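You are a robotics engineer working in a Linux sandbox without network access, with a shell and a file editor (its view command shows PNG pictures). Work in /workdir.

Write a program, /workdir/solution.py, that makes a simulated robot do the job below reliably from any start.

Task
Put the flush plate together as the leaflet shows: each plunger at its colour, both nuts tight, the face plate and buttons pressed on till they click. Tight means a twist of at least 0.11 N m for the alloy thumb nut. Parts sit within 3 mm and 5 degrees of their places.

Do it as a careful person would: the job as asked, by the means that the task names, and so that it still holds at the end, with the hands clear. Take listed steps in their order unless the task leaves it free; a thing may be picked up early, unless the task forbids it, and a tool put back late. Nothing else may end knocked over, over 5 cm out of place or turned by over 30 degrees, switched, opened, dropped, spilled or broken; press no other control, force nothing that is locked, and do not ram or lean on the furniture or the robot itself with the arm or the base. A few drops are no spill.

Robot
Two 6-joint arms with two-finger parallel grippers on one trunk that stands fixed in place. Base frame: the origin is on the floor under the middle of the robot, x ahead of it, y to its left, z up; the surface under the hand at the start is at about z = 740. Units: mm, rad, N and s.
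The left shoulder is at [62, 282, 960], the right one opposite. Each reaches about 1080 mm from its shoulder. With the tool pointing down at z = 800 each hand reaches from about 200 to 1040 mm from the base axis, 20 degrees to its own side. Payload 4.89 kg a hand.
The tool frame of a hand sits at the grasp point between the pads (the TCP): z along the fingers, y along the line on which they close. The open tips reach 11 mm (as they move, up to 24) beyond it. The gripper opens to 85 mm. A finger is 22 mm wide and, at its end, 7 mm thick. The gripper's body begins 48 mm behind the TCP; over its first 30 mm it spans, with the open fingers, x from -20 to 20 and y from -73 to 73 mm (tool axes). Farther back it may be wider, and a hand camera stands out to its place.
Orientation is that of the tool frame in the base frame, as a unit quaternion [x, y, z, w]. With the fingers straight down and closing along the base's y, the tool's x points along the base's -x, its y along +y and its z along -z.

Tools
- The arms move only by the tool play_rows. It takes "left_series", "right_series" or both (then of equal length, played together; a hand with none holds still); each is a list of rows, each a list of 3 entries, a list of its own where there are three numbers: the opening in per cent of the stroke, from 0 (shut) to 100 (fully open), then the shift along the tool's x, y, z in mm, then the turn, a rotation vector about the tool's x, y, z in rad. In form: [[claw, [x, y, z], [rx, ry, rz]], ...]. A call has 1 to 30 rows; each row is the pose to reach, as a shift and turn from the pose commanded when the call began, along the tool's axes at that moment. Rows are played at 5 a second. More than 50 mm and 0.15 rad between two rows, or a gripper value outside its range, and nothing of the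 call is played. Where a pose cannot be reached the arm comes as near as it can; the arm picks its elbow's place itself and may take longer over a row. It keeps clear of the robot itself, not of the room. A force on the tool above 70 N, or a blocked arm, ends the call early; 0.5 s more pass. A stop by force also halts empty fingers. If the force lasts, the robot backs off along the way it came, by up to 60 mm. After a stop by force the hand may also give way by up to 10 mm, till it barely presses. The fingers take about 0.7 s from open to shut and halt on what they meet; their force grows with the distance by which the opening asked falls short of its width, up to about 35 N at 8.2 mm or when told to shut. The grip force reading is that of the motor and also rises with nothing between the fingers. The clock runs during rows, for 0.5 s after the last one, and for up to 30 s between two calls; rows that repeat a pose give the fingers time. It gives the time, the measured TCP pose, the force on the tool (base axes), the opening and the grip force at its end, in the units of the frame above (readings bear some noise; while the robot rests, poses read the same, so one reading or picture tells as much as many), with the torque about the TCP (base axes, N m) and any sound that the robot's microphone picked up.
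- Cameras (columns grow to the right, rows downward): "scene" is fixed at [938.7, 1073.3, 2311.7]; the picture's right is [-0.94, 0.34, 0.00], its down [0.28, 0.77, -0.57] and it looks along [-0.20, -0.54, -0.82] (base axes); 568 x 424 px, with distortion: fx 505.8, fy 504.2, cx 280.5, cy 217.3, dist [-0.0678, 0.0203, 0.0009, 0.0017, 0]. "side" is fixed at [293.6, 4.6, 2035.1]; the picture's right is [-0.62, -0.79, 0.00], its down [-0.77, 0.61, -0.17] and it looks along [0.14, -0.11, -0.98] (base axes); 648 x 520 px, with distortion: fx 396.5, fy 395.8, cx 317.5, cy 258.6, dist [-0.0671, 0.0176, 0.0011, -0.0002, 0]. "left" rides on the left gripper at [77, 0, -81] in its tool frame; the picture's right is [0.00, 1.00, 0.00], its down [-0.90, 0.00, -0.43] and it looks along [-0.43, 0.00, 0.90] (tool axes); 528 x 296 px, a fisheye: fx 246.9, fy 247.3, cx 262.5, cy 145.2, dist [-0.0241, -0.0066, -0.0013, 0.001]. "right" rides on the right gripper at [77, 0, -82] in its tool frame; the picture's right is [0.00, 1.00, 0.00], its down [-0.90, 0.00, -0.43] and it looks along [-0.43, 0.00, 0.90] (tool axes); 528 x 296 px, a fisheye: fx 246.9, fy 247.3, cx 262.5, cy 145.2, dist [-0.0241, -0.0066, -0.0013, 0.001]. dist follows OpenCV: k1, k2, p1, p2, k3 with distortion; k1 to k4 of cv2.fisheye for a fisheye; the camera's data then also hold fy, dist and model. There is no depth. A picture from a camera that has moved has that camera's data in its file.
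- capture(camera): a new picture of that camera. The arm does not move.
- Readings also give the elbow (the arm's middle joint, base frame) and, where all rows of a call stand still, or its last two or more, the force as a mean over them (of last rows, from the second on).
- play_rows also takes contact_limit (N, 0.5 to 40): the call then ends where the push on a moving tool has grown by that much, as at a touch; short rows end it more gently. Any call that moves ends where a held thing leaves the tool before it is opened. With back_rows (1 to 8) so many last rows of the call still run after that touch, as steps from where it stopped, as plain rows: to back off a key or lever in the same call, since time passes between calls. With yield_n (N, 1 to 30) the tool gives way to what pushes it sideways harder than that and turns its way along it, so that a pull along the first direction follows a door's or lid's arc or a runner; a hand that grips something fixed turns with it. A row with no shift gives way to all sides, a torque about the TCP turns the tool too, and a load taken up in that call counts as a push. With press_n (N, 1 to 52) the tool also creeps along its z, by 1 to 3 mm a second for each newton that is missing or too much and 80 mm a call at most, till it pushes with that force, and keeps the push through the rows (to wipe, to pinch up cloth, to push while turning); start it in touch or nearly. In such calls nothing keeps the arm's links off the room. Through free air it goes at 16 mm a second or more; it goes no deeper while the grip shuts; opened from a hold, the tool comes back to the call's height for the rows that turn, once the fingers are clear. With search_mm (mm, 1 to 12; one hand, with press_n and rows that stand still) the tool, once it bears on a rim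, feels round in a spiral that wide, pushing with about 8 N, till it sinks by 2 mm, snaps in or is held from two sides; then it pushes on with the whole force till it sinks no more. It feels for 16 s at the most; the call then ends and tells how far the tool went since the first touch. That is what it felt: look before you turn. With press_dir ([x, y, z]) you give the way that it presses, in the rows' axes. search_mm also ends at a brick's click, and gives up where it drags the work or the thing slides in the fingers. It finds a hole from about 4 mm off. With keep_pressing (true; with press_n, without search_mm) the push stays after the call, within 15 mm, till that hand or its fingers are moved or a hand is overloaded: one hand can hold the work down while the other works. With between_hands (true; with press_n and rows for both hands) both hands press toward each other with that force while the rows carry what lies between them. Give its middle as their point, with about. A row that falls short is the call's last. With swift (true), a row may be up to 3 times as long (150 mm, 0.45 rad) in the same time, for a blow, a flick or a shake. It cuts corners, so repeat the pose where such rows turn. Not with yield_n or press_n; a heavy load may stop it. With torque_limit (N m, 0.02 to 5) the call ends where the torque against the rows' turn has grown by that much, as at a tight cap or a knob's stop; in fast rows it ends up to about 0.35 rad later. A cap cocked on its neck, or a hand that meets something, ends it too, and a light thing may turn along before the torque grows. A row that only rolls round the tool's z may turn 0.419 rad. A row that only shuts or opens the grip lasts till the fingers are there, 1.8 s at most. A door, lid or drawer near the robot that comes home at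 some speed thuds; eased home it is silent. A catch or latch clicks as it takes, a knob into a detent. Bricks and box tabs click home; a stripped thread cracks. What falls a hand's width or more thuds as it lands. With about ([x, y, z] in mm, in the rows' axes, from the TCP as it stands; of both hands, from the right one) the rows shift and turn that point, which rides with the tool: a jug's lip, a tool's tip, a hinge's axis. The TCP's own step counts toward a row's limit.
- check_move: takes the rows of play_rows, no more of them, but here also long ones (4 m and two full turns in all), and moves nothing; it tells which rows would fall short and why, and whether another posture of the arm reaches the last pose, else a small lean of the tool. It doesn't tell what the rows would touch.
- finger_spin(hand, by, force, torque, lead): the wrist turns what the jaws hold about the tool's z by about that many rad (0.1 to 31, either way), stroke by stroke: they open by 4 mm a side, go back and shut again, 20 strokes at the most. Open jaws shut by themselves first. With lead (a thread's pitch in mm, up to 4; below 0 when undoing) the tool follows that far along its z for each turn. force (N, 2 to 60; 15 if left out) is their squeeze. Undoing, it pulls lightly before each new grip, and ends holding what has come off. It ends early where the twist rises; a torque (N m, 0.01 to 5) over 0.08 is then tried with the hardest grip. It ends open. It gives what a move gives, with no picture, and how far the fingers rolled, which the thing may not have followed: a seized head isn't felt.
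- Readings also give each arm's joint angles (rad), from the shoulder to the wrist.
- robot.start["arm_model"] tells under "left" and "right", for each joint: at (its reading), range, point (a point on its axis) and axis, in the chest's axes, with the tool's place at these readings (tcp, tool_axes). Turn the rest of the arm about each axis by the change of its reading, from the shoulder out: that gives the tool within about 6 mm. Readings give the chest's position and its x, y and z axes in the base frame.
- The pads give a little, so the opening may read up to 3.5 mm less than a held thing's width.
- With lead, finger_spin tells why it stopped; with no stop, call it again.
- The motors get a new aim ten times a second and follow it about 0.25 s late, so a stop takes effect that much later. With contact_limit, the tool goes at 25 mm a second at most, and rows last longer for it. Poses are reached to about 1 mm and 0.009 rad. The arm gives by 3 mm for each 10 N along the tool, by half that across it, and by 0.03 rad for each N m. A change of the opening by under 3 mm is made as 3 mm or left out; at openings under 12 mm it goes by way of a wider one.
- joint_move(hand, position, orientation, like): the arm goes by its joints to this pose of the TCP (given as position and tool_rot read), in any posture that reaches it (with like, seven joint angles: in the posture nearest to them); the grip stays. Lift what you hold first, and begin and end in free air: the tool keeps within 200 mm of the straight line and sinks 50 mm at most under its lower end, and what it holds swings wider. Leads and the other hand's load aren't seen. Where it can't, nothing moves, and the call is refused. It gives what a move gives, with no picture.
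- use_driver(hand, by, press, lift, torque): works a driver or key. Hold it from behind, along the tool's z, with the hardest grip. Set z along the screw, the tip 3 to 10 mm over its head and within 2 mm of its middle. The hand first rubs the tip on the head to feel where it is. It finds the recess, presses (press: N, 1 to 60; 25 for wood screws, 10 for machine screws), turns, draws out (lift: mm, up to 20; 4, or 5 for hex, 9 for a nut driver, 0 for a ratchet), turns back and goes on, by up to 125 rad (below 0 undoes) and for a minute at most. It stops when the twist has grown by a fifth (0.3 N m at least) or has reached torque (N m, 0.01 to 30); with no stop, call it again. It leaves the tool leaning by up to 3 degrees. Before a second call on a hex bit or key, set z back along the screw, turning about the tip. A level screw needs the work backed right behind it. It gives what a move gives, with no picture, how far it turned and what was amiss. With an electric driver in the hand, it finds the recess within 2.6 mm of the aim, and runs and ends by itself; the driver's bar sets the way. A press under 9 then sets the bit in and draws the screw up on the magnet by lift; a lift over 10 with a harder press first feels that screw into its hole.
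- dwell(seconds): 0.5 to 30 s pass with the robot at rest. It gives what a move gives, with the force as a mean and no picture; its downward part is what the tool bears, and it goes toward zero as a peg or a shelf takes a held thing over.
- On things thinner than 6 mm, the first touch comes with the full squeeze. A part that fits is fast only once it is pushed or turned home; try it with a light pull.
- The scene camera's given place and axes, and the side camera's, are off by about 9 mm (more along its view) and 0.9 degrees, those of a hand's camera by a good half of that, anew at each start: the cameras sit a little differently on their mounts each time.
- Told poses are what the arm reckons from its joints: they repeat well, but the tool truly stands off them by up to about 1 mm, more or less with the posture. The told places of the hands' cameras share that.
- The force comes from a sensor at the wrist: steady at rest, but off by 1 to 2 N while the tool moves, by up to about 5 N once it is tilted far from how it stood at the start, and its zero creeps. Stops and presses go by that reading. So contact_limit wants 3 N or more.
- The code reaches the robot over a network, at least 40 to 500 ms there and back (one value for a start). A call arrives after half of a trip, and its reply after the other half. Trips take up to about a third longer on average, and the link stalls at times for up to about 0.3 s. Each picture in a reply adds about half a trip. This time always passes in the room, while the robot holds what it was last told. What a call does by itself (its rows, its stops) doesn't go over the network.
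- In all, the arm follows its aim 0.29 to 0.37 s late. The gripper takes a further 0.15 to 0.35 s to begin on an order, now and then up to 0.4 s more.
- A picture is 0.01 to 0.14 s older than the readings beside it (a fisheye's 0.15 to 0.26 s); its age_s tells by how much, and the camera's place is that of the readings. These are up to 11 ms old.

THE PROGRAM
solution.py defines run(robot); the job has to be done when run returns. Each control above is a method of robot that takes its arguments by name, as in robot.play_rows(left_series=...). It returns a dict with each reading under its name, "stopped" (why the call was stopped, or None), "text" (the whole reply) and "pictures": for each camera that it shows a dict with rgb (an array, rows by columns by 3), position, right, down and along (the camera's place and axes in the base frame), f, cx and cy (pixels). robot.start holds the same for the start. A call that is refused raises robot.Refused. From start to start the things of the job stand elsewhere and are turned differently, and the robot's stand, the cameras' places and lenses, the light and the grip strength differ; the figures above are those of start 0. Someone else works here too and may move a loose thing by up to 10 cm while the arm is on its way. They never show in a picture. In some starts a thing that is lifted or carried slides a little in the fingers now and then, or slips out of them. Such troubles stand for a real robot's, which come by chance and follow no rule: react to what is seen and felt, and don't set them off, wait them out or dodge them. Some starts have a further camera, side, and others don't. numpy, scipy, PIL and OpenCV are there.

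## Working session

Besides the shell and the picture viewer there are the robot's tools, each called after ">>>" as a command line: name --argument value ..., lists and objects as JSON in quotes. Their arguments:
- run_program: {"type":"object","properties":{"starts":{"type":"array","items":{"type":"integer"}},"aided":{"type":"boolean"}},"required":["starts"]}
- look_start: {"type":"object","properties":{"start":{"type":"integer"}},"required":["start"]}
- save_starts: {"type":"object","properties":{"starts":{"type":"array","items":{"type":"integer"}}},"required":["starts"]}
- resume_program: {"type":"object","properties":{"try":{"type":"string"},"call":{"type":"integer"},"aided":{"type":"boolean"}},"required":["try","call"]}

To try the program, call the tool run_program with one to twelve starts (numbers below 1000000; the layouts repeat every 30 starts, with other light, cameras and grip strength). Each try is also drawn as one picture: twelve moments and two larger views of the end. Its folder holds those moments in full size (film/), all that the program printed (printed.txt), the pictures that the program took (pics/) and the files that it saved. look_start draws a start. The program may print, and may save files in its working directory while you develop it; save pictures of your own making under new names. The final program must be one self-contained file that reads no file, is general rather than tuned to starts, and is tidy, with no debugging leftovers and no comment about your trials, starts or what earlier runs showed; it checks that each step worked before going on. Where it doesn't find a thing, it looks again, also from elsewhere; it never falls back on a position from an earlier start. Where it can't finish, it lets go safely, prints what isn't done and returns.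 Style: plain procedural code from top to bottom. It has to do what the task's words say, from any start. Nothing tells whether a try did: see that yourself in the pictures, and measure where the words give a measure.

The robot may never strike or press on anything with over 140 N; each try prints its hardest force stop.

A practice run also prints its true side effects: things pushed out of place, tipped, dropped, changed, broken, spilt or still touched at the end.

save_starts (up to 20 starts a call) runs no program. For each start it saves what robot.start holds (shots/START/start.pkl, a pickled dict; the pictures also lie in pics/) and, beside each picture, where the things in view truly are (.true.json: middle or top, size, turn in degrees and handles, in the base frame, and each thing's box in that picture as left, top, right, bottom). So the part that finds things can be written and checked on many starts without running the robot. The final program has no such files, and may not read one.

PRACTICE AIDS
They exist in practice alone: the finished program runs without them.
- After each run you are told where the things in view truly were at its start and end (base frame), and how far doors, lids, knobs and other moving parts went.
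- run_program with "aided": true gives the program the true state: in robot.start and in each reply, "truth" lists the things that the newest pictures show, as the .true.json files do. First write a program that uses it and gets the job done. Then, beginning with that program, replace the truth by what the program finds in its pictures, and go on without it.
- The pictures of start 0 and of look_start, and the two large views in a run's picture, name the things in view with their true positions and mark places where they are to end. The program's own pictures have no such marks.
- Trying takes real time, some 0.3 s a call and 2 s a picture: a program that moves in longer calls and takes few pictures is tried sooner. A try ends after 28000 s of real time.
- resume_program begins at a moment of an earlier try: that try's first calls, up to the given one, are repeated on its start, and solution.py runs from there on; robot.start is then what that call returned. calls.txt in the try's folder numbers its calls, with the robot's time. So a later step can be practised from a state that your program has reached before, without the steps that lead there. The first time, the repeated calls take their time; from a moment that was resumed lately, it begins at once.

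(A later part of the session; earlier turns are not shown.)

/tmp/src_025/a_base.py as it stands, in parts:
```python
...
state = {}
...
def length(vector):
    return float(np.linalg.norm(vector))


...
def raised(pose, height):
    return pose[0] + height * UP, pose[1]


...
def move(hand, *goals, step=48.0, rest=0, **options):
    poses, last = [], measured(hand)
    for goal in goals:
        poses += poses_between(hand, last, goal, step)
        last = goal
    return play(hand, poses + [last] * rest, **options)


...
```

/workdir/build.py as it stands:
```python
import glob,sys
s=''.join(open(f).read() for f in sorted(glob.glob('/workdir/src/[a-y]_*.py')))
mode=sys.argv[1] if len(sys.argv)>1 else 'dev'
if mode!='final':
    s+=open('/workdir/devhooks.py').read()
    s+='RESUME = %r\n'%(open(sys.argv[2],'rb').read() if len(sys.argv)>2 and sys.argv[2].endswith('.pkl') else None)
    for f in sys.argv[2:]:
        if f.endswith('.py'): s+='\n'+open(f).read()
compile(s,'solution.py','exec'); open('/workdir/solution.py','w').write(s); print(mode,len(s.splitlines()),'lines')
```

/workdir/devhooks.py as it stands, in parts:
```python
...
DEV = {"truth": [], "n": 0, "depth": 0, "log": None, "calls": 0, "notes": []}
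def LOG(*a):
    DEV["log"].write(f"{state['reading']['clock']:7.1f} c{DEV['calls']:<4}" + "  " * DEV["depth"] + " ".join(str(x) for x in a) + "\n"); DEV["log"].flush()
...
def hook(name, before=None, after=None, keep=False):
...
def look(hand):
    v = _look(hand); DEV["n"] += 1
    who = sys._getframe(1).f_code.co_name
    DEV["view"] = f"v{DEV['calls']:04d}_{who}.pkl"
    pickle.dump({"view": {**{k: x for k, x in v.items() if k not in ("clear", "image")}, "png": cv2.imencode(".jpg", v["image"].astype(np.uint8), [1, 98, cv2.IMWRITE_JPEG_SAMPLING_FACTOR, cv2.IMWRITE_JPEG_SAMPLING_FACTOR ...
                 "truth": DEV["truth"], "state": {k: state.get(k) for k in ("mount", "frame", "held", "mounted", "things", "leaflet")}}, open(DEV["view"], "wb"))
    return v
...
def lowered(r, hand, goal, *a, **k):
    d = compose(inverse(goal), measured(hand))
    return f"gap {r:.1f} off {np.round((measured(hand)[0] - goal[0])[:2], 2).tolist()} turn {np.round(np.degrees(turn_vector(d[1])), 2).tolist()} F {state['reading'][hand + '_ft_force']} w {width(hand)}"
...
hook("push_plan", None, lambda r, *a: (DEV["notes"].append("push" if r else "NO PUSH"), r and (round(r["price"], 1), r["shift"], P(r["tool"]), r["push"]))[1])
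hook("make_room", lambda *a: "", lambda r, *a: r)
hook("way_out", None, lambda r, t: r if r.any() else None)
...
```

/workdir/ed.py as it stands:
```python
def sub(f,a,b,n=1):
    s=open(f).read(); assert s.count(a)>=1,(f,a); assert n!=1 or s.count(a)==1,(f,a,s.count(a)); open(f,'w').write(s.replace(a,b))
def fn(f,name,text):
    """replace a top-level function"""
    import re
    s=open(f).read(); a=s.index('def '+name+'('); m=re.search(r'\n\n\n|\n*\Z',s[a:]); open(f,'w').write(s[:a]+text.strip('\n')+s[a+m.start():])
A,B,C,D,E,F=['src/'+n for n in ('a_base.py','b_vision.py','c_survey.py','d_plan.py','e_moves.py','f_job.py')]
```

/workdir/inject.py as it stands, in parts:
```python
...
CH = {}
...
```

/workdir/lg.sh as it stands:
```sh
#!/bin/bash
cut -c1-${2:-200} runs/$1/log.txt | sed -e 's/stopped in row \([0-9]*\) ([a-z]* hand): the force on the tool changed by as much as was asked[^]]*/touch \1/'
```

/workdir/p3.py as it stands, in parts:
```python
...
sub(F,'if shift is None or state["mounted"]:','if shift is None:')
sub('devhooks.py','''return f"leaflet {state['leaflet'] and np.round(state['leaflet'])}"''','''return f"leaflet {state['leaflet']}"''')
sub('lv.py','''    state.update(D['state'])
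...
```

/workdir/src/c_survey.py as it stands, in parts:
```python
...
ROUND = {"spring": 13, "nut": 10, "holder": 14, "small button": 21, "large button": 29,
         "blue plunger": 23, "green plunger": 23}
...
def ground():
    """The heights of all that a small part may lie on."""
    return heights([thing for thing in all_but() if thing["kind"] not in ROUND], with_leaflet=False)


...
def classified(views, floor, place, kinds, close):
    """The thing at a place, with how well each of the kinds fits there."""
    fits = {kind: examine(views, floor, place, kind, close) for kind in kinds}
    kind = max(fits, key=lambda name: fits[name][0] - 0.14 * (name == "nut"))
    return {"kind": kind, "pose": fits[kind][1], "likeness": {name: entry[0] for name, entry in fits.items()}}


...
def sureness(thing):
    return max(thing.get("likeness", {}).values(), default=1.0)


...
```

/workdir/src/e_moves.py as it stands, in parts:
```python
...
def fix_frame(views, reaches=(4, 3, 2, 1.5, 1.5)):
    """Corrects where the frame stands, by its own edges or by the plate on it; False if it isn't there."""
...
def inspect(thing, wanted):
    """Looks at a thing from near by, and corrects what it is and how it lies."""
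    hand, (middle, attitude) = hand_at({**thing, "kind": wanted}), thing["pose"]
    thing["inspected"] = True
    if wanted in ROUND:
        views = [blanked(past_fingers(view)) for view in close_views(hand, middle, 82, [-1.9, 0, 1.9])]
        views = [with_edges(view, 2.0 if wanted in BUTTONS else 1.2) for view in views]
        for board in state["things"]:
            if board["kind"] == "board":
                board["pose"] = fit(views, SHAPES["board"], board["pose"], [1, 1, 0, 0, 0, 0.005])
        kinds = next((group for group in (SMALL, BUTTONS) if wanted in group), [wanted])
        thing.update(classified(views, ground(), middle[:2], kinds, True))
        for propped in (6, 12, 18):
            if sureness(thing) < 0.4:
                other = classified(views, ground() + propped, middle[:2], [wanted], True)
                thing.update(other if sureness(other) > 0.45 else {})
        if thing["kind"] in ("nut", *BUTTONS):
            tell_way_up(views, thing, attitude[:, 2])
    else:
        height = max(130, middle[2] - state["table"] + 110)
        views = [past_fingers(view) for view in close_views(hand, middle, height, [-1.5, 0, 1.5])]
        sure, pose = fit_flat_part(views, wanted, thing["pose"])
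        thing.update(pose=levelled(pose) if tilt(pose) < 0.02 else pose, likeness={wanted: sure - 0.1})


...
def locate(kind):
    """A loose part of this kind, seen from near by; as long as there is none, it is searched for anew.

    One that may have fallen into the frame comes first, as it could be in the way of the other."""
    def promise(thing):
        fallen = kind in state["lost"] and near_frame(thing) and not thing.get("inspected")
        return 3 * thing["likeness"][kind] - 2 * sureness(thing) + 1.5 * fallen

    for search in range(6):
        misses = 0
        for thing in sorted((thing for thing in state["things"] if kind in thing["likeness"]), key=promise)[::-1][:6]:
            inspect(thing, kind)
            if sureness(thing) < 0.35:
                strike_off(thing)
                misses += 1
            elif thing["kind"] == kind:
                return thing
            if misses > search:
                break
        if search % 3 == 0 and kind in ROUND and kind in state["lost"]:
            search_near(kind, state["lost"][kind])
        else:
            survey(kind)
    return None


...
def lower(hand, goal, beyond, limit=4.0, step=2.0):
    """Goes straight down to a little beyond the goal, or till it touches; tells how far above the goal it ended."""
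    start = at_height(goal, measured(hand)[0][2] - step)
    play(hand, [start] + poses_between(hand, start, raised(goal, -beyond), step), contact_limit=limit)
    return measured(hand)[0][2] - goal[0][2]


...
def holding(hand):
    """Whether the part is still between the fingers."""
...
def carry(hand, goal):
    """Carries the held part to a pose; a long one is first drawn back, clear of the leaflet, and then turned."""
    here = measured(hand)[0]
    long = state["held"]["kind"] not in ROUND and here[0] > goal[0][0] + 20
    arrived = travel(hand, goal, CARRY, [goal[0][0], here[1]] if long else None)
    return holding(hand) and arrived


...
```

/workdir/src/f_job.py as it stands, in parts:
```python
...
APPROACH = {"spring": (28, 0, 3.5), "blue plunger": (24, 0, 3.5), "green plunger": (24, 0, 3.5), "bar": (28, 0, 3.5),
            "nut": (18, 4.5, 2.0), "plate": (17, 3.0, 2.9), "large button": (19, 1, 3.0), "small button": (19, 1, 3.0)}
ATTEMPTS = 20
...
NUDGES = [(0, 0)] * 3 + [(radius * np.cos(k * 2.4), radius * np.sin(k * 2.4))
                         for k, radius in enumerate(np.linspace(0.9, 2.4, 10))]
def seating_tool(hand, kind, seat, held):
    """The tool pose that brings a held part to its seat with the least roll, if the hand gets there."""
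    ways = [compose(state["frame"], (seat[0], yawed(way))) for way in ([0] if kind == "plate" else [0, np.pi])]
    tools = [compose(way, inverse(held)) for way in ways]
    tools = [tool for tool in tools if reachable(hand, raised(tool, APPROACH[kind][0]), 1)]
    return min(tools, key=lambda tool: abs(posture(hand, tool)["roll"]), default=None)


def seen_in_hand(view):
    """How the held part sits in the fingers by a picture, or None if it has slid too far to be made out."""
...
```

```bash
cd /workdir && python3 - <<'E'
from ed import *
fn(F,'insert','''
def is_caught(hand, tool):
    """Whether the frame has come up with the held part: it is then in its place again once the part is lowered."""
    lower(hand, tool, 3)
    return holding(hand) and fix_frame([look(hand)])


def insert(hand, seat):
    """Lowers the held part onto its seat, feeling for the right depth; True if it rests there.

    The pads centre a round part better than a picture shows it, unless it has slid or won't go in."""
    held, gap = state["held"], 0.0
    kind, (ready, rest, leeway) = held["kind"], APPROACH[held["kind"]]
    tool = seating_tool(hand, kind, seat, held["pose"])
    if tool is None or not carry(hand, raised(tool, ready)):
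        return False
    for attempt, nudge in enumerate(NUDGES):
        if not holding(hand):
            break
        view = look(hand)
        seen = seen_in_hand(view)
        if seen and (kind not in ROUND or length(seen[0] - held["pose"][0]) > 2.2):
            held["pose"] = seen
        if kind != "plate" and not fix_frame([view]):
            state["stale"] = True
            return attempt > 0 and is_caught(hand, raised(tool, rest))
        if seen is None or (kind == "nut" and gap < 0):
            break
        tool = seating_tool(hand, kind, (seat[0] + [*nudge, 0], seat[1]), seen if attempt > 1 else held["pose"]) or tool
        gap = lower(hand, raised(tool, rest), leeway + 1.5)
        if abs(gap) < leeway or state["clicked"]:
            return holding(hand)
        move(hand, raised(tool, ready), step=8, rest=1)
    return False
''')
sub(F,'"nut": (18, 4.5, 2.0)','"nut": (18, 4.0, 2.7)')
sub(E,'''                other = classified(views, ground() + propped, middle[:2], [wanted], True)
                thing.update(other if sureness(other) > 0.45 else {})''','''                other = classified(views, ground() + propped, middle[:2], kinds, True)
                thing.update(other if other["likeness"][other["kind"]] > 0.48 else {})''')
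sub(E,'''if sureness(thing) < 0.35:''','''if sureness(thing) < (0.28 if thing.get("moved") else 0.35):''')
sub('devhooks.py','hook("make_room"','hook("is_caught", lambda *a: DEV["notes"].append("CAUGHT?"), lambda r, *a: r)\nhook("make_room"')
E
./lg.sh 027_start274 175 | awk '/install ..small/{f=1} f' | grep -v "^.\{13\} \{7,\}[a-z]" | grep -v "like_underside\|~ play_rows \['touch\|set_down\|> insert" | sed 's/^ *[0-9.]* //' | cut -c1-175 | sed -n 10,60p
```

```text
c435   > pick ('right', 'small button', 435)
c438     < lower gap 0.1 off [0.09, 0.27] turn [-0.03, -0.23, 0.17] F [0.5, 0.1, 0.5] w 58.4 
c440   < pick True w 42.1 support 0.62 shift [0.1, -0.15, 0.27] turn [0.0, -0.0, 0.0] 
c444     INJECTED DROP small button offset [-23. -59.  23.] [([707.0, -8.0, 815.0], 18, array([-9.,  6., 75.]))]
c444     < lose small button 
c445   < insert False 
c445   > came_to_its_seat 
c448     < lower gap -6.3 off [0.83, -0.13] turn [-0.02, -0.16, 0.0] F [0.7, 0.4, 0.2] w 0.0 
c449   < came_to_its_seat False 
c449   > survey None
c467     < fix_frame True support 0.64 shift [0.18, -0.32, 0.0] turn [0.0, 0.0, -0.23] [715.7  -1.3 740. ] tilt 0.0 yaw 72.5 [est-true [-0.3  0.7  0. ] tilt 0 yaw 72] 
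c467     < take_stock leaflet [836.   0.] cpu 10
c467   > search_near None
c473   < search_near small button [693.3 -47.6 804.6] tilt 93.1 yaw -69.0 {'small button': 0.34} [est-true [-13.7 -39.6 -10.4] tilt 18 yaw -158] cpu 8
c479   < inspect large button [702.5 -44.2 797.5] tilt 0.0 yaw -0.0 {'large button': 0.41, 'small button': 0.32} [est-true [ 0.5 -0.2 -0.5] tilt 0 yaw -21] 
c479   > survey None
c497     < fix_frame True support 0.65 shift [-0.03, 0.01, 0.0] turn [0.0, 0.0, -0.13] [715.7  -1.3 740. ] tilt 0.0 yaw 72.4 [est-true [-0.3  0.7  0. ] tilt 0 yaw 72] 
c497     < take_stock leaflet [836.   0.] cpu 8
c497     > comb_table None
c497     < comb_table ["large button [702.5 -44.2 797.5] tilt 0.0 yaw -0.0 {'large button': 0.4, 'small button': 0.31} [est-true [ 0.5 -0.2 -0.5] tilt 0 yaw -21]", "sm
c503   < inspect small button [826.7  98.5 818.5] tilt 73.2 yaw 28.1 {'large button': 0.29, 'small button': 0.3} [est-true [119.7 106.5   3.5] tilt 18 yaw -158] cpu 12
c509   < inspect large button [825.5 117.7 787.1] tilt 52.1 yaw 9.1 {'large button': 0.27, 'small button': 0.25} [est-true [123.5 161.7 -10.9] tilt 0 yaw -21] 
c515   < inspect small button [ 821.  -202.6  761.8] tilt 64.5 yaw -0.0 {'large button': 0.21, 'small button': 0.26} [est-true [ 114.  -194.6  -53.2] tilt 18 yaw -158]
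c515   > survey None
c533     < fix_frame True support 0.63 shift [0.37, -0.53, 0.0] turn [0.0, 0.0, 0.29] [716.3  -1.1 740. ] tilt 0.0 yaw 72.7 [est-true [0.3 0.9 0. ] tilt 0 yaw 72] 
c533     < take_stock leaflet [836.   0.] cpu 10
c533     > comb_table None
c533     < comb_table ["large button [702.5 -44.2 797.5] tilt 0.0 yaw -0.0 {'large button': 0.4, 'small button': 0.31} [est-true [ 0.5 -0.2 -0.5] tilt 0 yaw -21]", "sm
c539   < inspect small button [693.2 151.8 761.7] tilt 66.0 yaw 1.1 {'large button': 0.34, 'small button': 0.43} [est-true [-13.8 159.8 -53.3] tilt 18 yaw -158] cpu 7
c539   < best_plan 1 price 2.11 lean -15 end 51 width 41.6 take 58 direct None 
c539   > pick ('right', 'small button', 539)
c542   < pick False w 58.4 support 0.21 shift [-0.38, -0.07, -0.01] turn [-0.0, 0.0, -0.0] 
c547   < fix_frame True support 0.66 shift [-0.38, 0.36, 0.0] turn [0.0, 0.0, 0.0] [715.8  -1.4 740. ] tilt 0.0 yaw 72.7 [est-true [-0.2  0.6  0. ] tilt 0 yaw 72] 
c553   < inspect small button [ 692. -178.  770.] tilt 91.3 yaw -179.4 {'large button': 0.18, 'small button': 0.19} [est-true [ -15. -170.  -45.] tilt 18 yaw -158] 
c553   > search_near None
c559   < search_near small button [707.3  -8.5 814.3] tilt 24.4 yaw -1.8 {'small button': 0.37} [est-true [ 0.3 -0.5 -0.7] tilt 18 yaw -158] cpu 9
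c565   < inspect small button [707.8  -6.9 815.5] tilt 21.7 yaw 0.7 {'large button': 0.27, 'small button': 0.48} [est-true [0.8 1.1 0.5] tilt 18 yaw -158] 
c565   < best_plan 1 price 0.78 lean -15 end 7 width 41.6 take 58 direct None 
c565   > pick ('right', 'small button', 565)
c568     < lower gap -0.0 off [0.29, 0.44] turn [-0.08, -0.1, 0.04] F [0.1, 0.3, 1.1] w 58.4 
c570   < pick True w 41.2 support 0.45 shift [-0.25, -0.38, 0.1] turn [0.0, 0.0, 0.0] 
c572     < lower gap 2.8 off [0.36, -0.77] turn [0.08, 0.06, -0.33] F [1.0, 0.7, 0.2] w 41.2 
c580   < inspect small button [579.2  36.1 749.4] tilt 0.0 yaw 0.0 {'large button': 0.17, 'small button': 0.49} [est-true [ 0.2  0.1 -0.6] tilt 0 yaw -67] 
c580   < best_plan 1 price 0.16 lean -0 end -0 width 41.6 take 58 direct True 
c580   > pick ('right', 'small button', 580)
c583     < lower gap 0.6 off [0.38, 0.05] turn [-0.34, -0.34, 0.0] F [0.5, 0.4, 0.0] w 58.4 
c585   < pick True w 42.1 support 0.46 shift [0.33, -0.07, 0.19] turn [0.0, 0.0, 0.0] 
c587     < seen_in_hand True support 0.69 shift [0.25, 0.02, 1.48] turn [-0.0, -0.79, -0.0] [est-true [-0.2 -0.3 -0.8] tilt 0 yaw 5] v0587_insert.pkl 
c587     < fix_frame True support 0.66 shift [-0.36, 0.01, 0.0] turn [0.0, 0.0, -0.07] [715.7  -1.7 740. ] tilt 0.0 yaw 72.6 [est-true [-0.3  0.3  0. ] tilt 0 yaw 72] 
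c588     < lower gap -1.2 off [-0.06, 0.09] turn [-0.1, -0.3, -0.29] F [0.5, 0.1, 1.0] w 42.1 
c588   < insert True 
```

```bash
cd /workdir && cat >> inject.py <<'E'
_lower = lower
def lower(hand, goal, beyond, **k):
    gap = _lower(hand, goal, beyond, **k)
    if sys._getframe(1).f_code.co_name == "insert" and abs(gap) < 2.5:
        kind = state["held"]["kind"]
        if kind in ("nut", "large button", "bar") and "fake" + kind not in CH:
            CH["fake" + kind] = 1; LOG("FAKED GAP"); DEV["notes"].append("FAKE " + kind)
            if kind == "large button": _lower(hand, goal, 6, limit=18)
            return -3.0 if kind == "nut" else 3.6
    return gap
E
python3 build.py dev inject.py
```

```text
dev 1914 lines
```

>>> run_program --starts '[280,281,282,283,284,285,286,287]' --aided true

```text
start 280: the program ran to its end; ended at 1964 s after 816 calls; force stops 0; side effects: none; picture: runs/028_start280/film.png
truly, at the start (base frame, mm): mounting frame middle [756.0, 43.0, 767.0], turned 113.0 degrees; retaining bar middle [903.0, 430.0, 753.0], turned 155.0 degrees; return spring middle [678.0, 381.0, 762.0], turned 82.0 degrees; blue plunger middle [760.0, 481.0, 772.0], turned 115.0 degrees; return spring middle [633.0, 426.0, 753.0], turned 83.0 degrees; green plunger middle [744.0, 298.0, 772.0], turned 170.0 degrees; face plate middle [869.0, -300.0, 755.0], turned -91.0 degrees; alloy thumb nut middle [699.0, 483.0, 754.0], turned -37.0 degrees; large flush button middle [721.0, -209.0, 759.0], turned -95.0 degrees; alloy thumb nut middle [664.0, 243.0, 754.0], turned -35.0 degrees; small flush button middle [701.0, -370.0, 759.0], turned 5.0 degrees; flush plate parts board middle [809.0, 348.0, 755.0], turned -92.0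 degrees; flush plate fittings board middle [819.0, -299.0, 744.0], turned -91.0 degrees
truly, at the end (base frame, mm): mounting frame middle [756.0, 42.0, 767.0], turned 112.0 degrees; retaining bar middle [756.0, 42.0, 779.0], turned 112.0 degrees; return spring middle [772.0, 0.0, 757.0], turned -49.0 degrees; blue plunger middle [773.0, 0.0, 773.0], turned 86.0 degrees; return spring middle [739.0, 84.0, 757.0], turned 104.0 degrees; green plunger middle [739.0, 83.0, 773.0], turned 103.0 degrees; face plate middle [756.0, 42.0, 793.0], turned 112.0 degrees; large flush button middle [773.0, 0.0, 798.0], turned 132.0 degrees; alloy thumb nut middle [790.0, -44.0, 788.0], turned 121.0 degrees; small flush button middle [739.0, 83.0, 798.0], turned 149.0 degrees
clock 1964.0 calls 816 pictures 253 mounted 10 DROP,lost spring,sd spring,sd blue,FAKE bar,travel,lost nut,sd nut,sd nut,sd nut,DROP,lost nut,FAKE nut,fix_frame,CAUGHT?,SEARCH,sd nut,sd nut,sd plate,DROP,lost plate,fix_frame,sd plate,no plan,push,FLIP,sd large,sd large,sd large,sd large,FAKE large,DROP,lost small,SEARCH,sd small

start 281: the program ran to its end; ended at 1589 s after 530 calls; force stops 0; side effects: none; picture: runs/028_start281/film.png
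truly, at the start (base frame, mm): mounting frame middle [867.0, 95.0, 767.0], turned -80.0 degrees; retaining bar middle [930.0, 417.0, 753.0], turned -126.0 degrees; return spring middle [723.0, 506.0, 762.0], turned -28.0 degrees; blue plunger middle [794.0, 505.0, 772.0], turned 30.0 degrees; return spring middle [631.0, 439.0, 753.0], turned -120.0 degrees; green plunger middle [811.0, 348.0, 772.0], turned -63.0 degrees; face plate middle [929.0, -283.0, 753.0], turned -107.0 degrees; alloy thumb nut middle [671.0, 547.0, 745.0], turned 172.0 degrees; large flush button middle [729.0, -138.0, 759.0], turned 15.0 degrees; alloy thumb nut middle [715.0, 272.0, 754.0], turned 28.0 degrees; small flush button middle [668.0, -345.0, 759.0], turned 173.0 degrees; flush plate fittings board middle [811.0, -216.0, 744.0], turned -91.0 degrees; flush plate parts board middle [825.0, 397.0, 755.0], turned -90.0 degrees
truly, at the end (base frame, mm): mounting frame middle [803.0, 57.0, 767.0], turned -83.0 degrees; retaining bar middle [802.0, 57.0, 779.0], turned 97.0 degrees; return spring middle [797.0, 101.0, 757.0], turned -126.0 degrees; blue plunger middle [797.0, 102.0, 773.0], turned -67.0 degrees; return spring middle [809.0, 12.0, 757.0], turned 142.0 degrees; green plunger middle [809.0, 13.0, 773.0], turned -145.0 degrees; face plate middle [803.0, 57.0, 793.0], turned -83.0 degrees; alloy thumb nut middle [815.0, -34.0, 788.0], turned -38.0 degrees; large flush button middle [797.0, 102.0, 798.0], turned -61.0 degrees; alloy thumb nut middle [791.0, 149.0, 788.0], turned -140.0 degrees; small flush button middle [809.0, 13.0, 798.0], turned 45.0 degrees
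clock 1589.2 calls 530 pictures 160 mounted 10 FAKE bar,FLIP,sd nut,FAKE nut,sd nut,DROP,lost plate,press,sd plate,FLIP,sd large,sd large,sd large,sd large,DROP,lost large,SEARCH,FAKE large,sd small,DROP,lost small,SEATED

start 282: the program ran to its end; ended at 1369 s after 503 calls; force stops 0; side effects: none; picture: runs/028_start282/film.png
truly, at the start (base frame, mm): mounting frame middle [613.0, 116.0, 767.0], turned 156.0 degrees; retaining bar middle [727.0, 427.0, 753.0], turned -41.0 degrees; return spring middle [455.0, 306.0, 757.0], turned -127.0 degrees; blue plunger middle [578.0, 475.0, 772.0], turned 170.0 degrees; return spring middle [361.0, 466.0, 753.0], turned -131.0 degrees; green plunger middle [582.0, 388.0, 772.0], turned -77.0 degrees; face plate middle [722.0, -320.0, 755.0], turned 176.0 degrees; alloy thumb nut middle [483.0, 508.0, 754.0], turned 26.0 degrees; large flush button middle [525.0, -213.0, 759.0], turned 173.0 degrees; alloy thumb nut middle [537.0, 333.0, 754.0], turned 64.0 degrees; small flush button middle [478.0, -371.0, 756.0], turned 137.0 degrees; flush plate parts board middle [618.0, 403.0, 755.0], turned -90.0 degrees; flush plate fittings board middle [603.0, -253.0, 744.0], turned -103.0 degrees; flush plate leaflet middle [893.0, 90.0, 873.0], turned -90.0 degrees
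truly, at the end (base frame, mm): mounting frame middle [616.0, 116.0, 767.0], turned 156.0 degrees; retaining bar middle [616.0, 116.0, 779.0], turned -24.0 degrees; return spring middle [657.0, 98.0, 757.0], turned -97.0 degrees; blue plunger middle [657.0, 98.0, 773.0], turned 124.0 degrees; return spring middle [575.0, 135.0, 757.0], turned 32.0 degrees; green plunger middle [575.0, 135.0, 773.0], turned -116.0 degrees; face plate middle [616.0, 116.0, 793.0], turned 156.0 degrees; alloy thumb nut middle [532.0, 154.0, 788.0], turned -51.0 degrees; large flush button middle [657.0, 98.0, 798.0], turned 148.0 degrees; alloy thumb nut middle [700.0, 79.0, 788.0], turned 159.0 degrees; small flush button middle [575.0, 135.0, 798.0], turned 176.0 degrees; flush plate parts board middle [618.0, 403.0, 755.0], turned -90.0 degrees; flush plate fittings board middle [603.0, -253.0, 744.0], turned -103.0 degrees
clock 1369.1 calls 503 pictures 158 mounted 10 sd spring,sd spring,DROP,lost bar,FAKE bar,FLIP,sd nut,sd nut,sd nut,sd nut,FAKE nut,fix_frame,CAUGHT?,COMB large,FAKE large,sd small,DROP,lost small

start 283: the program ran to its end; ended at 2064 s after 862 calls; force stops 1, the hardest at 70 N; side effects: none; picture: runs/028_start283/film.png
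truly, at the start (base frame, mm): mounting frame middle [606.0, 143.0, 767.0], turned -54.0 degrees; retaining bar middle [760.0, 466.0, 753.0], turned -27.0 degrees; return spring middle [470.0, 376.0, 762.0], turned 105.0 degrees; blue plunger middle [584.0, 566.0, 772.0], turned 30.0 degrees; return spring middle [397.0, 399.0, 753.0], turned 168.0 degrees; green plunger middle [615.0, 408.0, 772.0], turned -73.0 degrees; face plate middle [630.0, -218.0, 755.0], turned -75.0 degrees; alloy thumb nut middle [542.0, 506.0, 754.0], turned -67.0 degrees; large flush button middle [463.0, -55.0, 757.0], turned 80.0 degrees; alloy thumb nut middle [512.0, 377.0, 754.0], turned -7.0 degrees; small flush button middle [364.0, -208.0, 750.0], turned 83.0 degrees; flush plate parts board middle [618.0, 453.0, 755.0], turned -90.0 degrees; flush plate fittings board middle [591.0, -203.0, 744.0], turned -93.0 degrees; flush plate leaflet middle [887.0, 120.0, 873.0], turned -89.0 degrees
truly, at the end (base frame, mm): mounting frame middle [603.0, 146.0, 767.0], turned -56.0 degrees; retaining bar middle [603.0, 146.0, 779.0], turned -55.0 degrees; return spring middle [578.0, 183.0, 757.0], turned -12.0 degrees; blue plunger middle [578.0, 184.0, 773.0], turned -23.0 degrees; return spring middle [629.0, 110.0, 757.0], turned 97.0 degrees; green plunger middle [629.0, 109.0, 773.0], turned -144.0 degrees; face plate middle [603.0, 146.0, 793.0], turned -56.0 degrees; alloy thumb nut middle [551.0, 222.0, 788.0], turned 120.0 degrees; large flush button middle [578.0, 184.0, 798.0], turned -76.0 degrees; alloy thumb nut middle [655.0, 70.0, 788.0], turned 16.0 degrees; small flush button middle [629.0, 109.0, 798.0], turned 13.0 degrees; flush plate parts board middle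 [618.0, 453.0, 755.0], turned -90.0 degrees; flush plate fittings board middle [591.0, -203.0, 744.0], turned -93.0 degrees
clock 2063.8 calls 862 pictures 265 mounted 10 DROP,lost spring,sd spring,sd spring,sd spring,DROP,sd blue,FAKE bar,sd nut,FAKE nut,fix_frame,CAUGHT?,tighten,lost nut,sd nut,SEARCH,tighten,lost nut,SEATED,no plan,push,no plan,push,no plan,NO PUSH,no plan,push,pick,sd nut,sd nut,travel,lost plate,fix_frame,sd plate,DROP,lost plate,press,fix_frame,no plan,push,fix_frame,press,

start 284: the program ran to its end; ended at 2136 s after 799 calls; force stops 0; side effects: none; picture: runs/028_start284/film.png
truly, at the start (base frame, mm): mounting frame middle [613.0, 25.0, 767.0], turned 95.0 degrees; retaining bar middle [643.0, 489.0, 753.0], turned -8.0 degrees; return spring middle [461.0, 229.0, 753.0], turned -74.0 degrees; blue plunger middle [651.0, 406.0, 772.0], turned 140.0 degrees; return spring middle [498.0, 381.0, 753.0], turned -95.0 degrees; green plunger middle [627.0, 344.0, 772.0], turned 104.0 degrees; face plate middle [721.0, -303.0, 755.0], turned 93.0 degrees; alloy thumb nut middle [422.0, 381.0, 745.0], turned -103.0 degrees; large flush button middle [526.0, -231.0, 759.0], turned 83.0 degrees; alloy thumb nut middle [554.0, 237.0, 754.0], turned -75.0 degrees; small flush button middle [538.0, -368.0, 759.0], turned -30.0 degrees; flush plate fittings board middle [668.0, -273.0, 744.0], turned -90.0 degrees; flush plate parts board middle [676.0, 370.0, 755.0], turned -90.0 degrees
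truly, at the end (base frame, mm): mounting frame middle [612.0, 23.0, 767.0], turned 95.0 degrees; retaining bar middle [612.0, 24.0, 779.0], turned -85.0 degrees; return spring middle [615.0, -21.0, 757.0], turned 170.0 degrees; blue plunger middle [616.0, -22.0, 773.0], turned 163.0 degrees; return spring middle [608.0, 68.0, 757.0], turned 61.0 degrees; green plunger middle [608.0, 69.0, 773.0], turned 19.0 degrees; face plate middle [652.0, -93.0, 788.0], turned 94.0 degrees; alloy thumb nut middle [604.0, 115.0, 788.0], turned 134.0 degrees; large flush button middle [526.0, -231.0, 759.0], turned 83.0 degrees; alloy thumb nut middle [620.0, -68.0, 788.0], turned -80.0 degrees; small flush button middle [538.0, -368.0, 759.0], turned -30.0 degrees; flush plate parts board middle [676.0, 370.0, 755.0], turned -90.0 degrees; flush plate fittings board middle [668.0, -273.0, 744.0], turned -90.0 degrees
Not done: plate, large button, small button
clock 2136.0 calls 799 pictures 283 mounted 7 DROP,lost spring,SEARCH,sd spring,DROP,lost blue,no plan,push,SEARCH,no plan,push,SEARCH,no plan,push,no plan,push,no plan,push,no plan,push,sd blue,sd blue,sd blue,FAKE bar,FLIP,sd nut,sd nut,sd nut,sd nut,FAKE nut,sd nut,DROP,lost plate,press,fix_frame,fix_frame,fix_frame,fix_frame,fix_frame,fix_frame,fix_frame

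start 285: the program ran to its end; ended at 1362 s after 499 calls; force stops 0; side effects: none; picture: runs/028_start285/film.png
truly, at the start (base frame, mm): mounting frame middle [658.0, 48.0, 767.0], turned -55.0 degrees; retaining bar middle [850.0, 312.0, 753.0], turned 86.0 degrees; return spring middle [585.0, 239.0, 762.0], turned -147.0 degrees; blue plunger middle [716.0, 457.0, 772.0], turned 52.0 degrees; return spring middle [552.0, 406.0, 757.0], turned 82.0 degrees; green plunger middle [720.0, 317.0, 772.0], turned -132.0 degrees; face plate middle [779.0, -278.0, 755.0], turned -90.0 degrees; alloy thumb nut middle [571.0, 459.0, 754.0], turned -26.0 degrees; large flush button middle [584.0, -226.0, 759.0], turned 176.0 degrees; alloy thumb nut middle [644.0, 281.0, 754.0], turned 12.0 degrees; small flush button middle [417.0, -231.0, 750.0], turned -41.0 degrees; flush plate fittings board middle [729.0, -278.0, 744.0], turned -90.0 degrees; flush plate parts board middle [717.0, 371.0, 755.0], turned -88.0 degrees
truly, at the end (base frame, mm): mounting frame middle [653.0, 51.0, 767.0], turned -56.0 degrees; retaining bar middle [654.0, 51.0, 779.0], turned -56.0 degrees; return spring middle [629.0, 89.0, 757.0], turned 158.0 degrees; return spring middle [679.0, 14.0, 757.0], turned 78.0 degrees; green plunger middle [679.0, 14.0, 773.0], turned 173.0 degrees; face plate middle [653.0, 51.0, 793.0], turned -56.0 degrees; alloy thumb nut middle [705.0, -25.0, 788.0], turned -123.0 degrees; large flush button middle [629.0, 89.0, 798.0], turned 60.0 degrees; small flush button middle [679.0, 14.0, 798.0], turned -44.0 degrees; flush plate parts board middle [717.0, 371.0, 755.0], turned -88.0 degrees; flush plate fittings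 board middle [729.0, -278.0, 744.0], turned -90.0 degrees
clock 1362.2 calls 499 pictures 156 mounted 10 sd spring,sd blue,sd blue,FAKE bar,FAKE nut,sd nut,DROP,lost nut,sd nut,sd nut,FAKE large,DROP,lost small,SEARCH,sd small

start 286: the program ran to its end; ended at 1763 s after 684 calls; force stops 0; side effects: none; picture: runs/028_start286/film.png
truly, at the start (base frame, mm): mounting frame middle [790.0, -34.0, 767.0], turned 169.0 degrees; retaining bar middle [905.0, 352.0, 753.0], turned 2.0 degrees; return spring middle [605.0, 243.0, 757.0], turned -110.0 degrees; blue plunger middle [766.0, 452.0, 763.0], turned 40.0 degrees; return spring middle [615.0, 154.0, 753.0], turned -173.0 degrees; green plunger middle [758.0, 287.0, 772.0], turned 157.0 degrees; face plate middle [877.0, -351.0, 755.0], turned 162.0 degrees; alloy thumb nut middle [605.0, 390.0, 750.0], turned 98.0 degrees; large flush button middle [668.0, -268.0, 759.0], turned -90.0 degrees; alloy thumb nut middle [663.0, 208.0, 754.0], turned -90.0 degrees; small flush button middle [656.0, -467.0, 756.0], turned 34.0 degrees; flush plate fittings board middle [768.0, -323.0, 744.0], turned -90.0 degrees; flush plate parts board middle [768.0, 303.0, 755.0], turned -90.0 degrees
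truly, at the end (base frame, mm): mounting frame middle [752.0, -21.0, 767.0], turned 169.0 degrees; retaining bar middle [752.0, -21.0, 779.0], turned -11.0 degrees; return spring middle [796.0, -29.0, 757.0], turned -76.0 degrees; blue plunger middle [796.0, -29.0, 773.0], turned 12.0 degrees; return spring middle [709.0, -11.0, 757.0], turned 132.0 degrees; green plunger middle [708.0, -12.0, 773.0], turned 146.0 degrees; face plate middle [752.0, -21.0, 793.0], turned 169.0 degrees; large flush button middle [796.0, -29.0, 798.0], turned -160.0 degrees; alloy thumb nut middle [843.0, -38.0, 788.0], turned -153.0 degrees; small flush button middle [708.0, -12.0, 798.0], turned -133.0 degrees; flush plate fittings board middle [768.0, -323.0, 744.0], turned -90.0 degrees; flush plate parts board middle [768.0, 303.0, 755.0], turned -90.0 degrees
clock 1763.3 calls 684 pictures 216 mounted 10 sd spring,travel,lost bar,DROP,lost bar,FAKE bar,DROP,lost nut,sd nut,sd nut,FAKE nut,sd nut,SEARCH,SEARCH,SEARCH,no plan,push,sd nut,sd nut,sd nut,travel,lost nut,DROP,lost large,FAKE large,sd small,DROP,lost small

start 287: the program ran to its end; ended at 544 s after 236 calls; force stops 0; side effects: none; picture: runs/028_start287/film.png
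truly, at the start (base frame, mm): mounting frame middle [662.0, -134.0, 767.0], turned -168.0 degrees; retaining bar middle [769.0, 246.0, 753.0], turned 113.0 degrees; return spring middle [583.0, 296.0, 762.0], turned -146.0 degrees; blue plunger middle [665.0, 361.0, 772.0], turned 15.0 degrees; return spring middle [555.0, 402.0, 757.0], turned -139.0 degrees; green plunger middle [604.0, 237.0, 772.0], turned 60.0 degrees; face plate middle [661.0, -418.0, 755.0], turned -96.0 degrees; alloy thumb nut middle [476.0, 283.0, 745.0], turned 19.0 degrees; large flush button middle [526.0, -310.0, 759.0], turned -32.0 degrees; alloy thumb nut middle [457.0, 126.0, 745.0], turned -56.0 degrees; small flush button middle [502.0, -486.0, 759.0], turned 0.0 degrees; flush plate fittings board middle [611.0, -413.0, 744.0], turned -96.0 degrees; flush plate parts board middle [668.0, 253.0, 755.0], turned -90.0 degrees
truly, at the end (base frame, mm): mounting frame middle [662.0, -134.0, 767.0], turned -168.0 degrees; retaining bar middle [769.0, 246.0, 753.0], turned 113.0 degrees; return spring middle [706.0, -125.0, 757.0], turned 176.0 degrees; blue plunger middle [665.0, 361.0, 772.0], turned 15.0 degrees; return spring middle [718.0, -78.0, 758.0], turned 0.0 degrees; green plunger middle [604.0, 237.0, 772.0], turned 60.0 degrees; face plate middle [661.0, -418.0, 755.0], turned -96.0 degrees; alloy thumb nut middle [476.0, 283.0, 745.0], turned 19.0 degrees; large flush button middle [526.0, -310.0, 759.0], turned -32.0 degrees; alloy thumb nut middle [457.0, 126.0, 745.0], turned -56.0 degrees; small flush button middle [502.0, -486.0, 759.0], turned 0.0 degrees; flush plate fittings board middle [611.0, -413.0, 744.0], turned -96.0 degrees; flush plate parts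 board middle [668.0, 253.0, 755.0], turned -90.0 degrees
^^^
  File "solution.py", line 1609, in make_room
    plan = push_plan(hand, thing, tried)
  File "solution.py", line 1780, in g
    try: r = f(*a, **k)
             ~^^^^^^^^^
  File "solution.py", line 1068, in push_plan
    for plan in fingers_behind(hand, thing, shifts[k], before, after) if is_new(plan["tool"], tried)]
                ~~~~~~~~~~~~~~^^^^^^^^^^^^^^^^^^^^^^^^^^^^^^^^^^^^^^^
  File "solution.py", line 1027, in fingers_behind
    line = line[line @ way < np.min(line @ way) + 12]
                             ~~~~~~^^^^^^^^^^^^
    return _wrapreduction(a, np.minimum, 'min', axis, None, out,
                          keepdims=keepdims, initial=initial, where=where)
    return ufunc.reduce(obj, axis, dtype, out, **passkwargs)
           ~~~~~~~~~~~~^^^^^^^^^^^^^^^^^^^^^^^^^^^^^^^^^^^^^
ValueError: zero-size array to reduction operation minimum which has no identity

Stopped early: zero-size array to reduction operation minimum which has no identity
Not done: spring, blue plunger, green plunger, bar, nut, nut, plate, large button, small button
clock 543.6 calls 236 pictures 92 mounted 1 lost spring,pick,sd spring,DROP,lost spring,pick,SEARCH,COMB spring,no plan
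```

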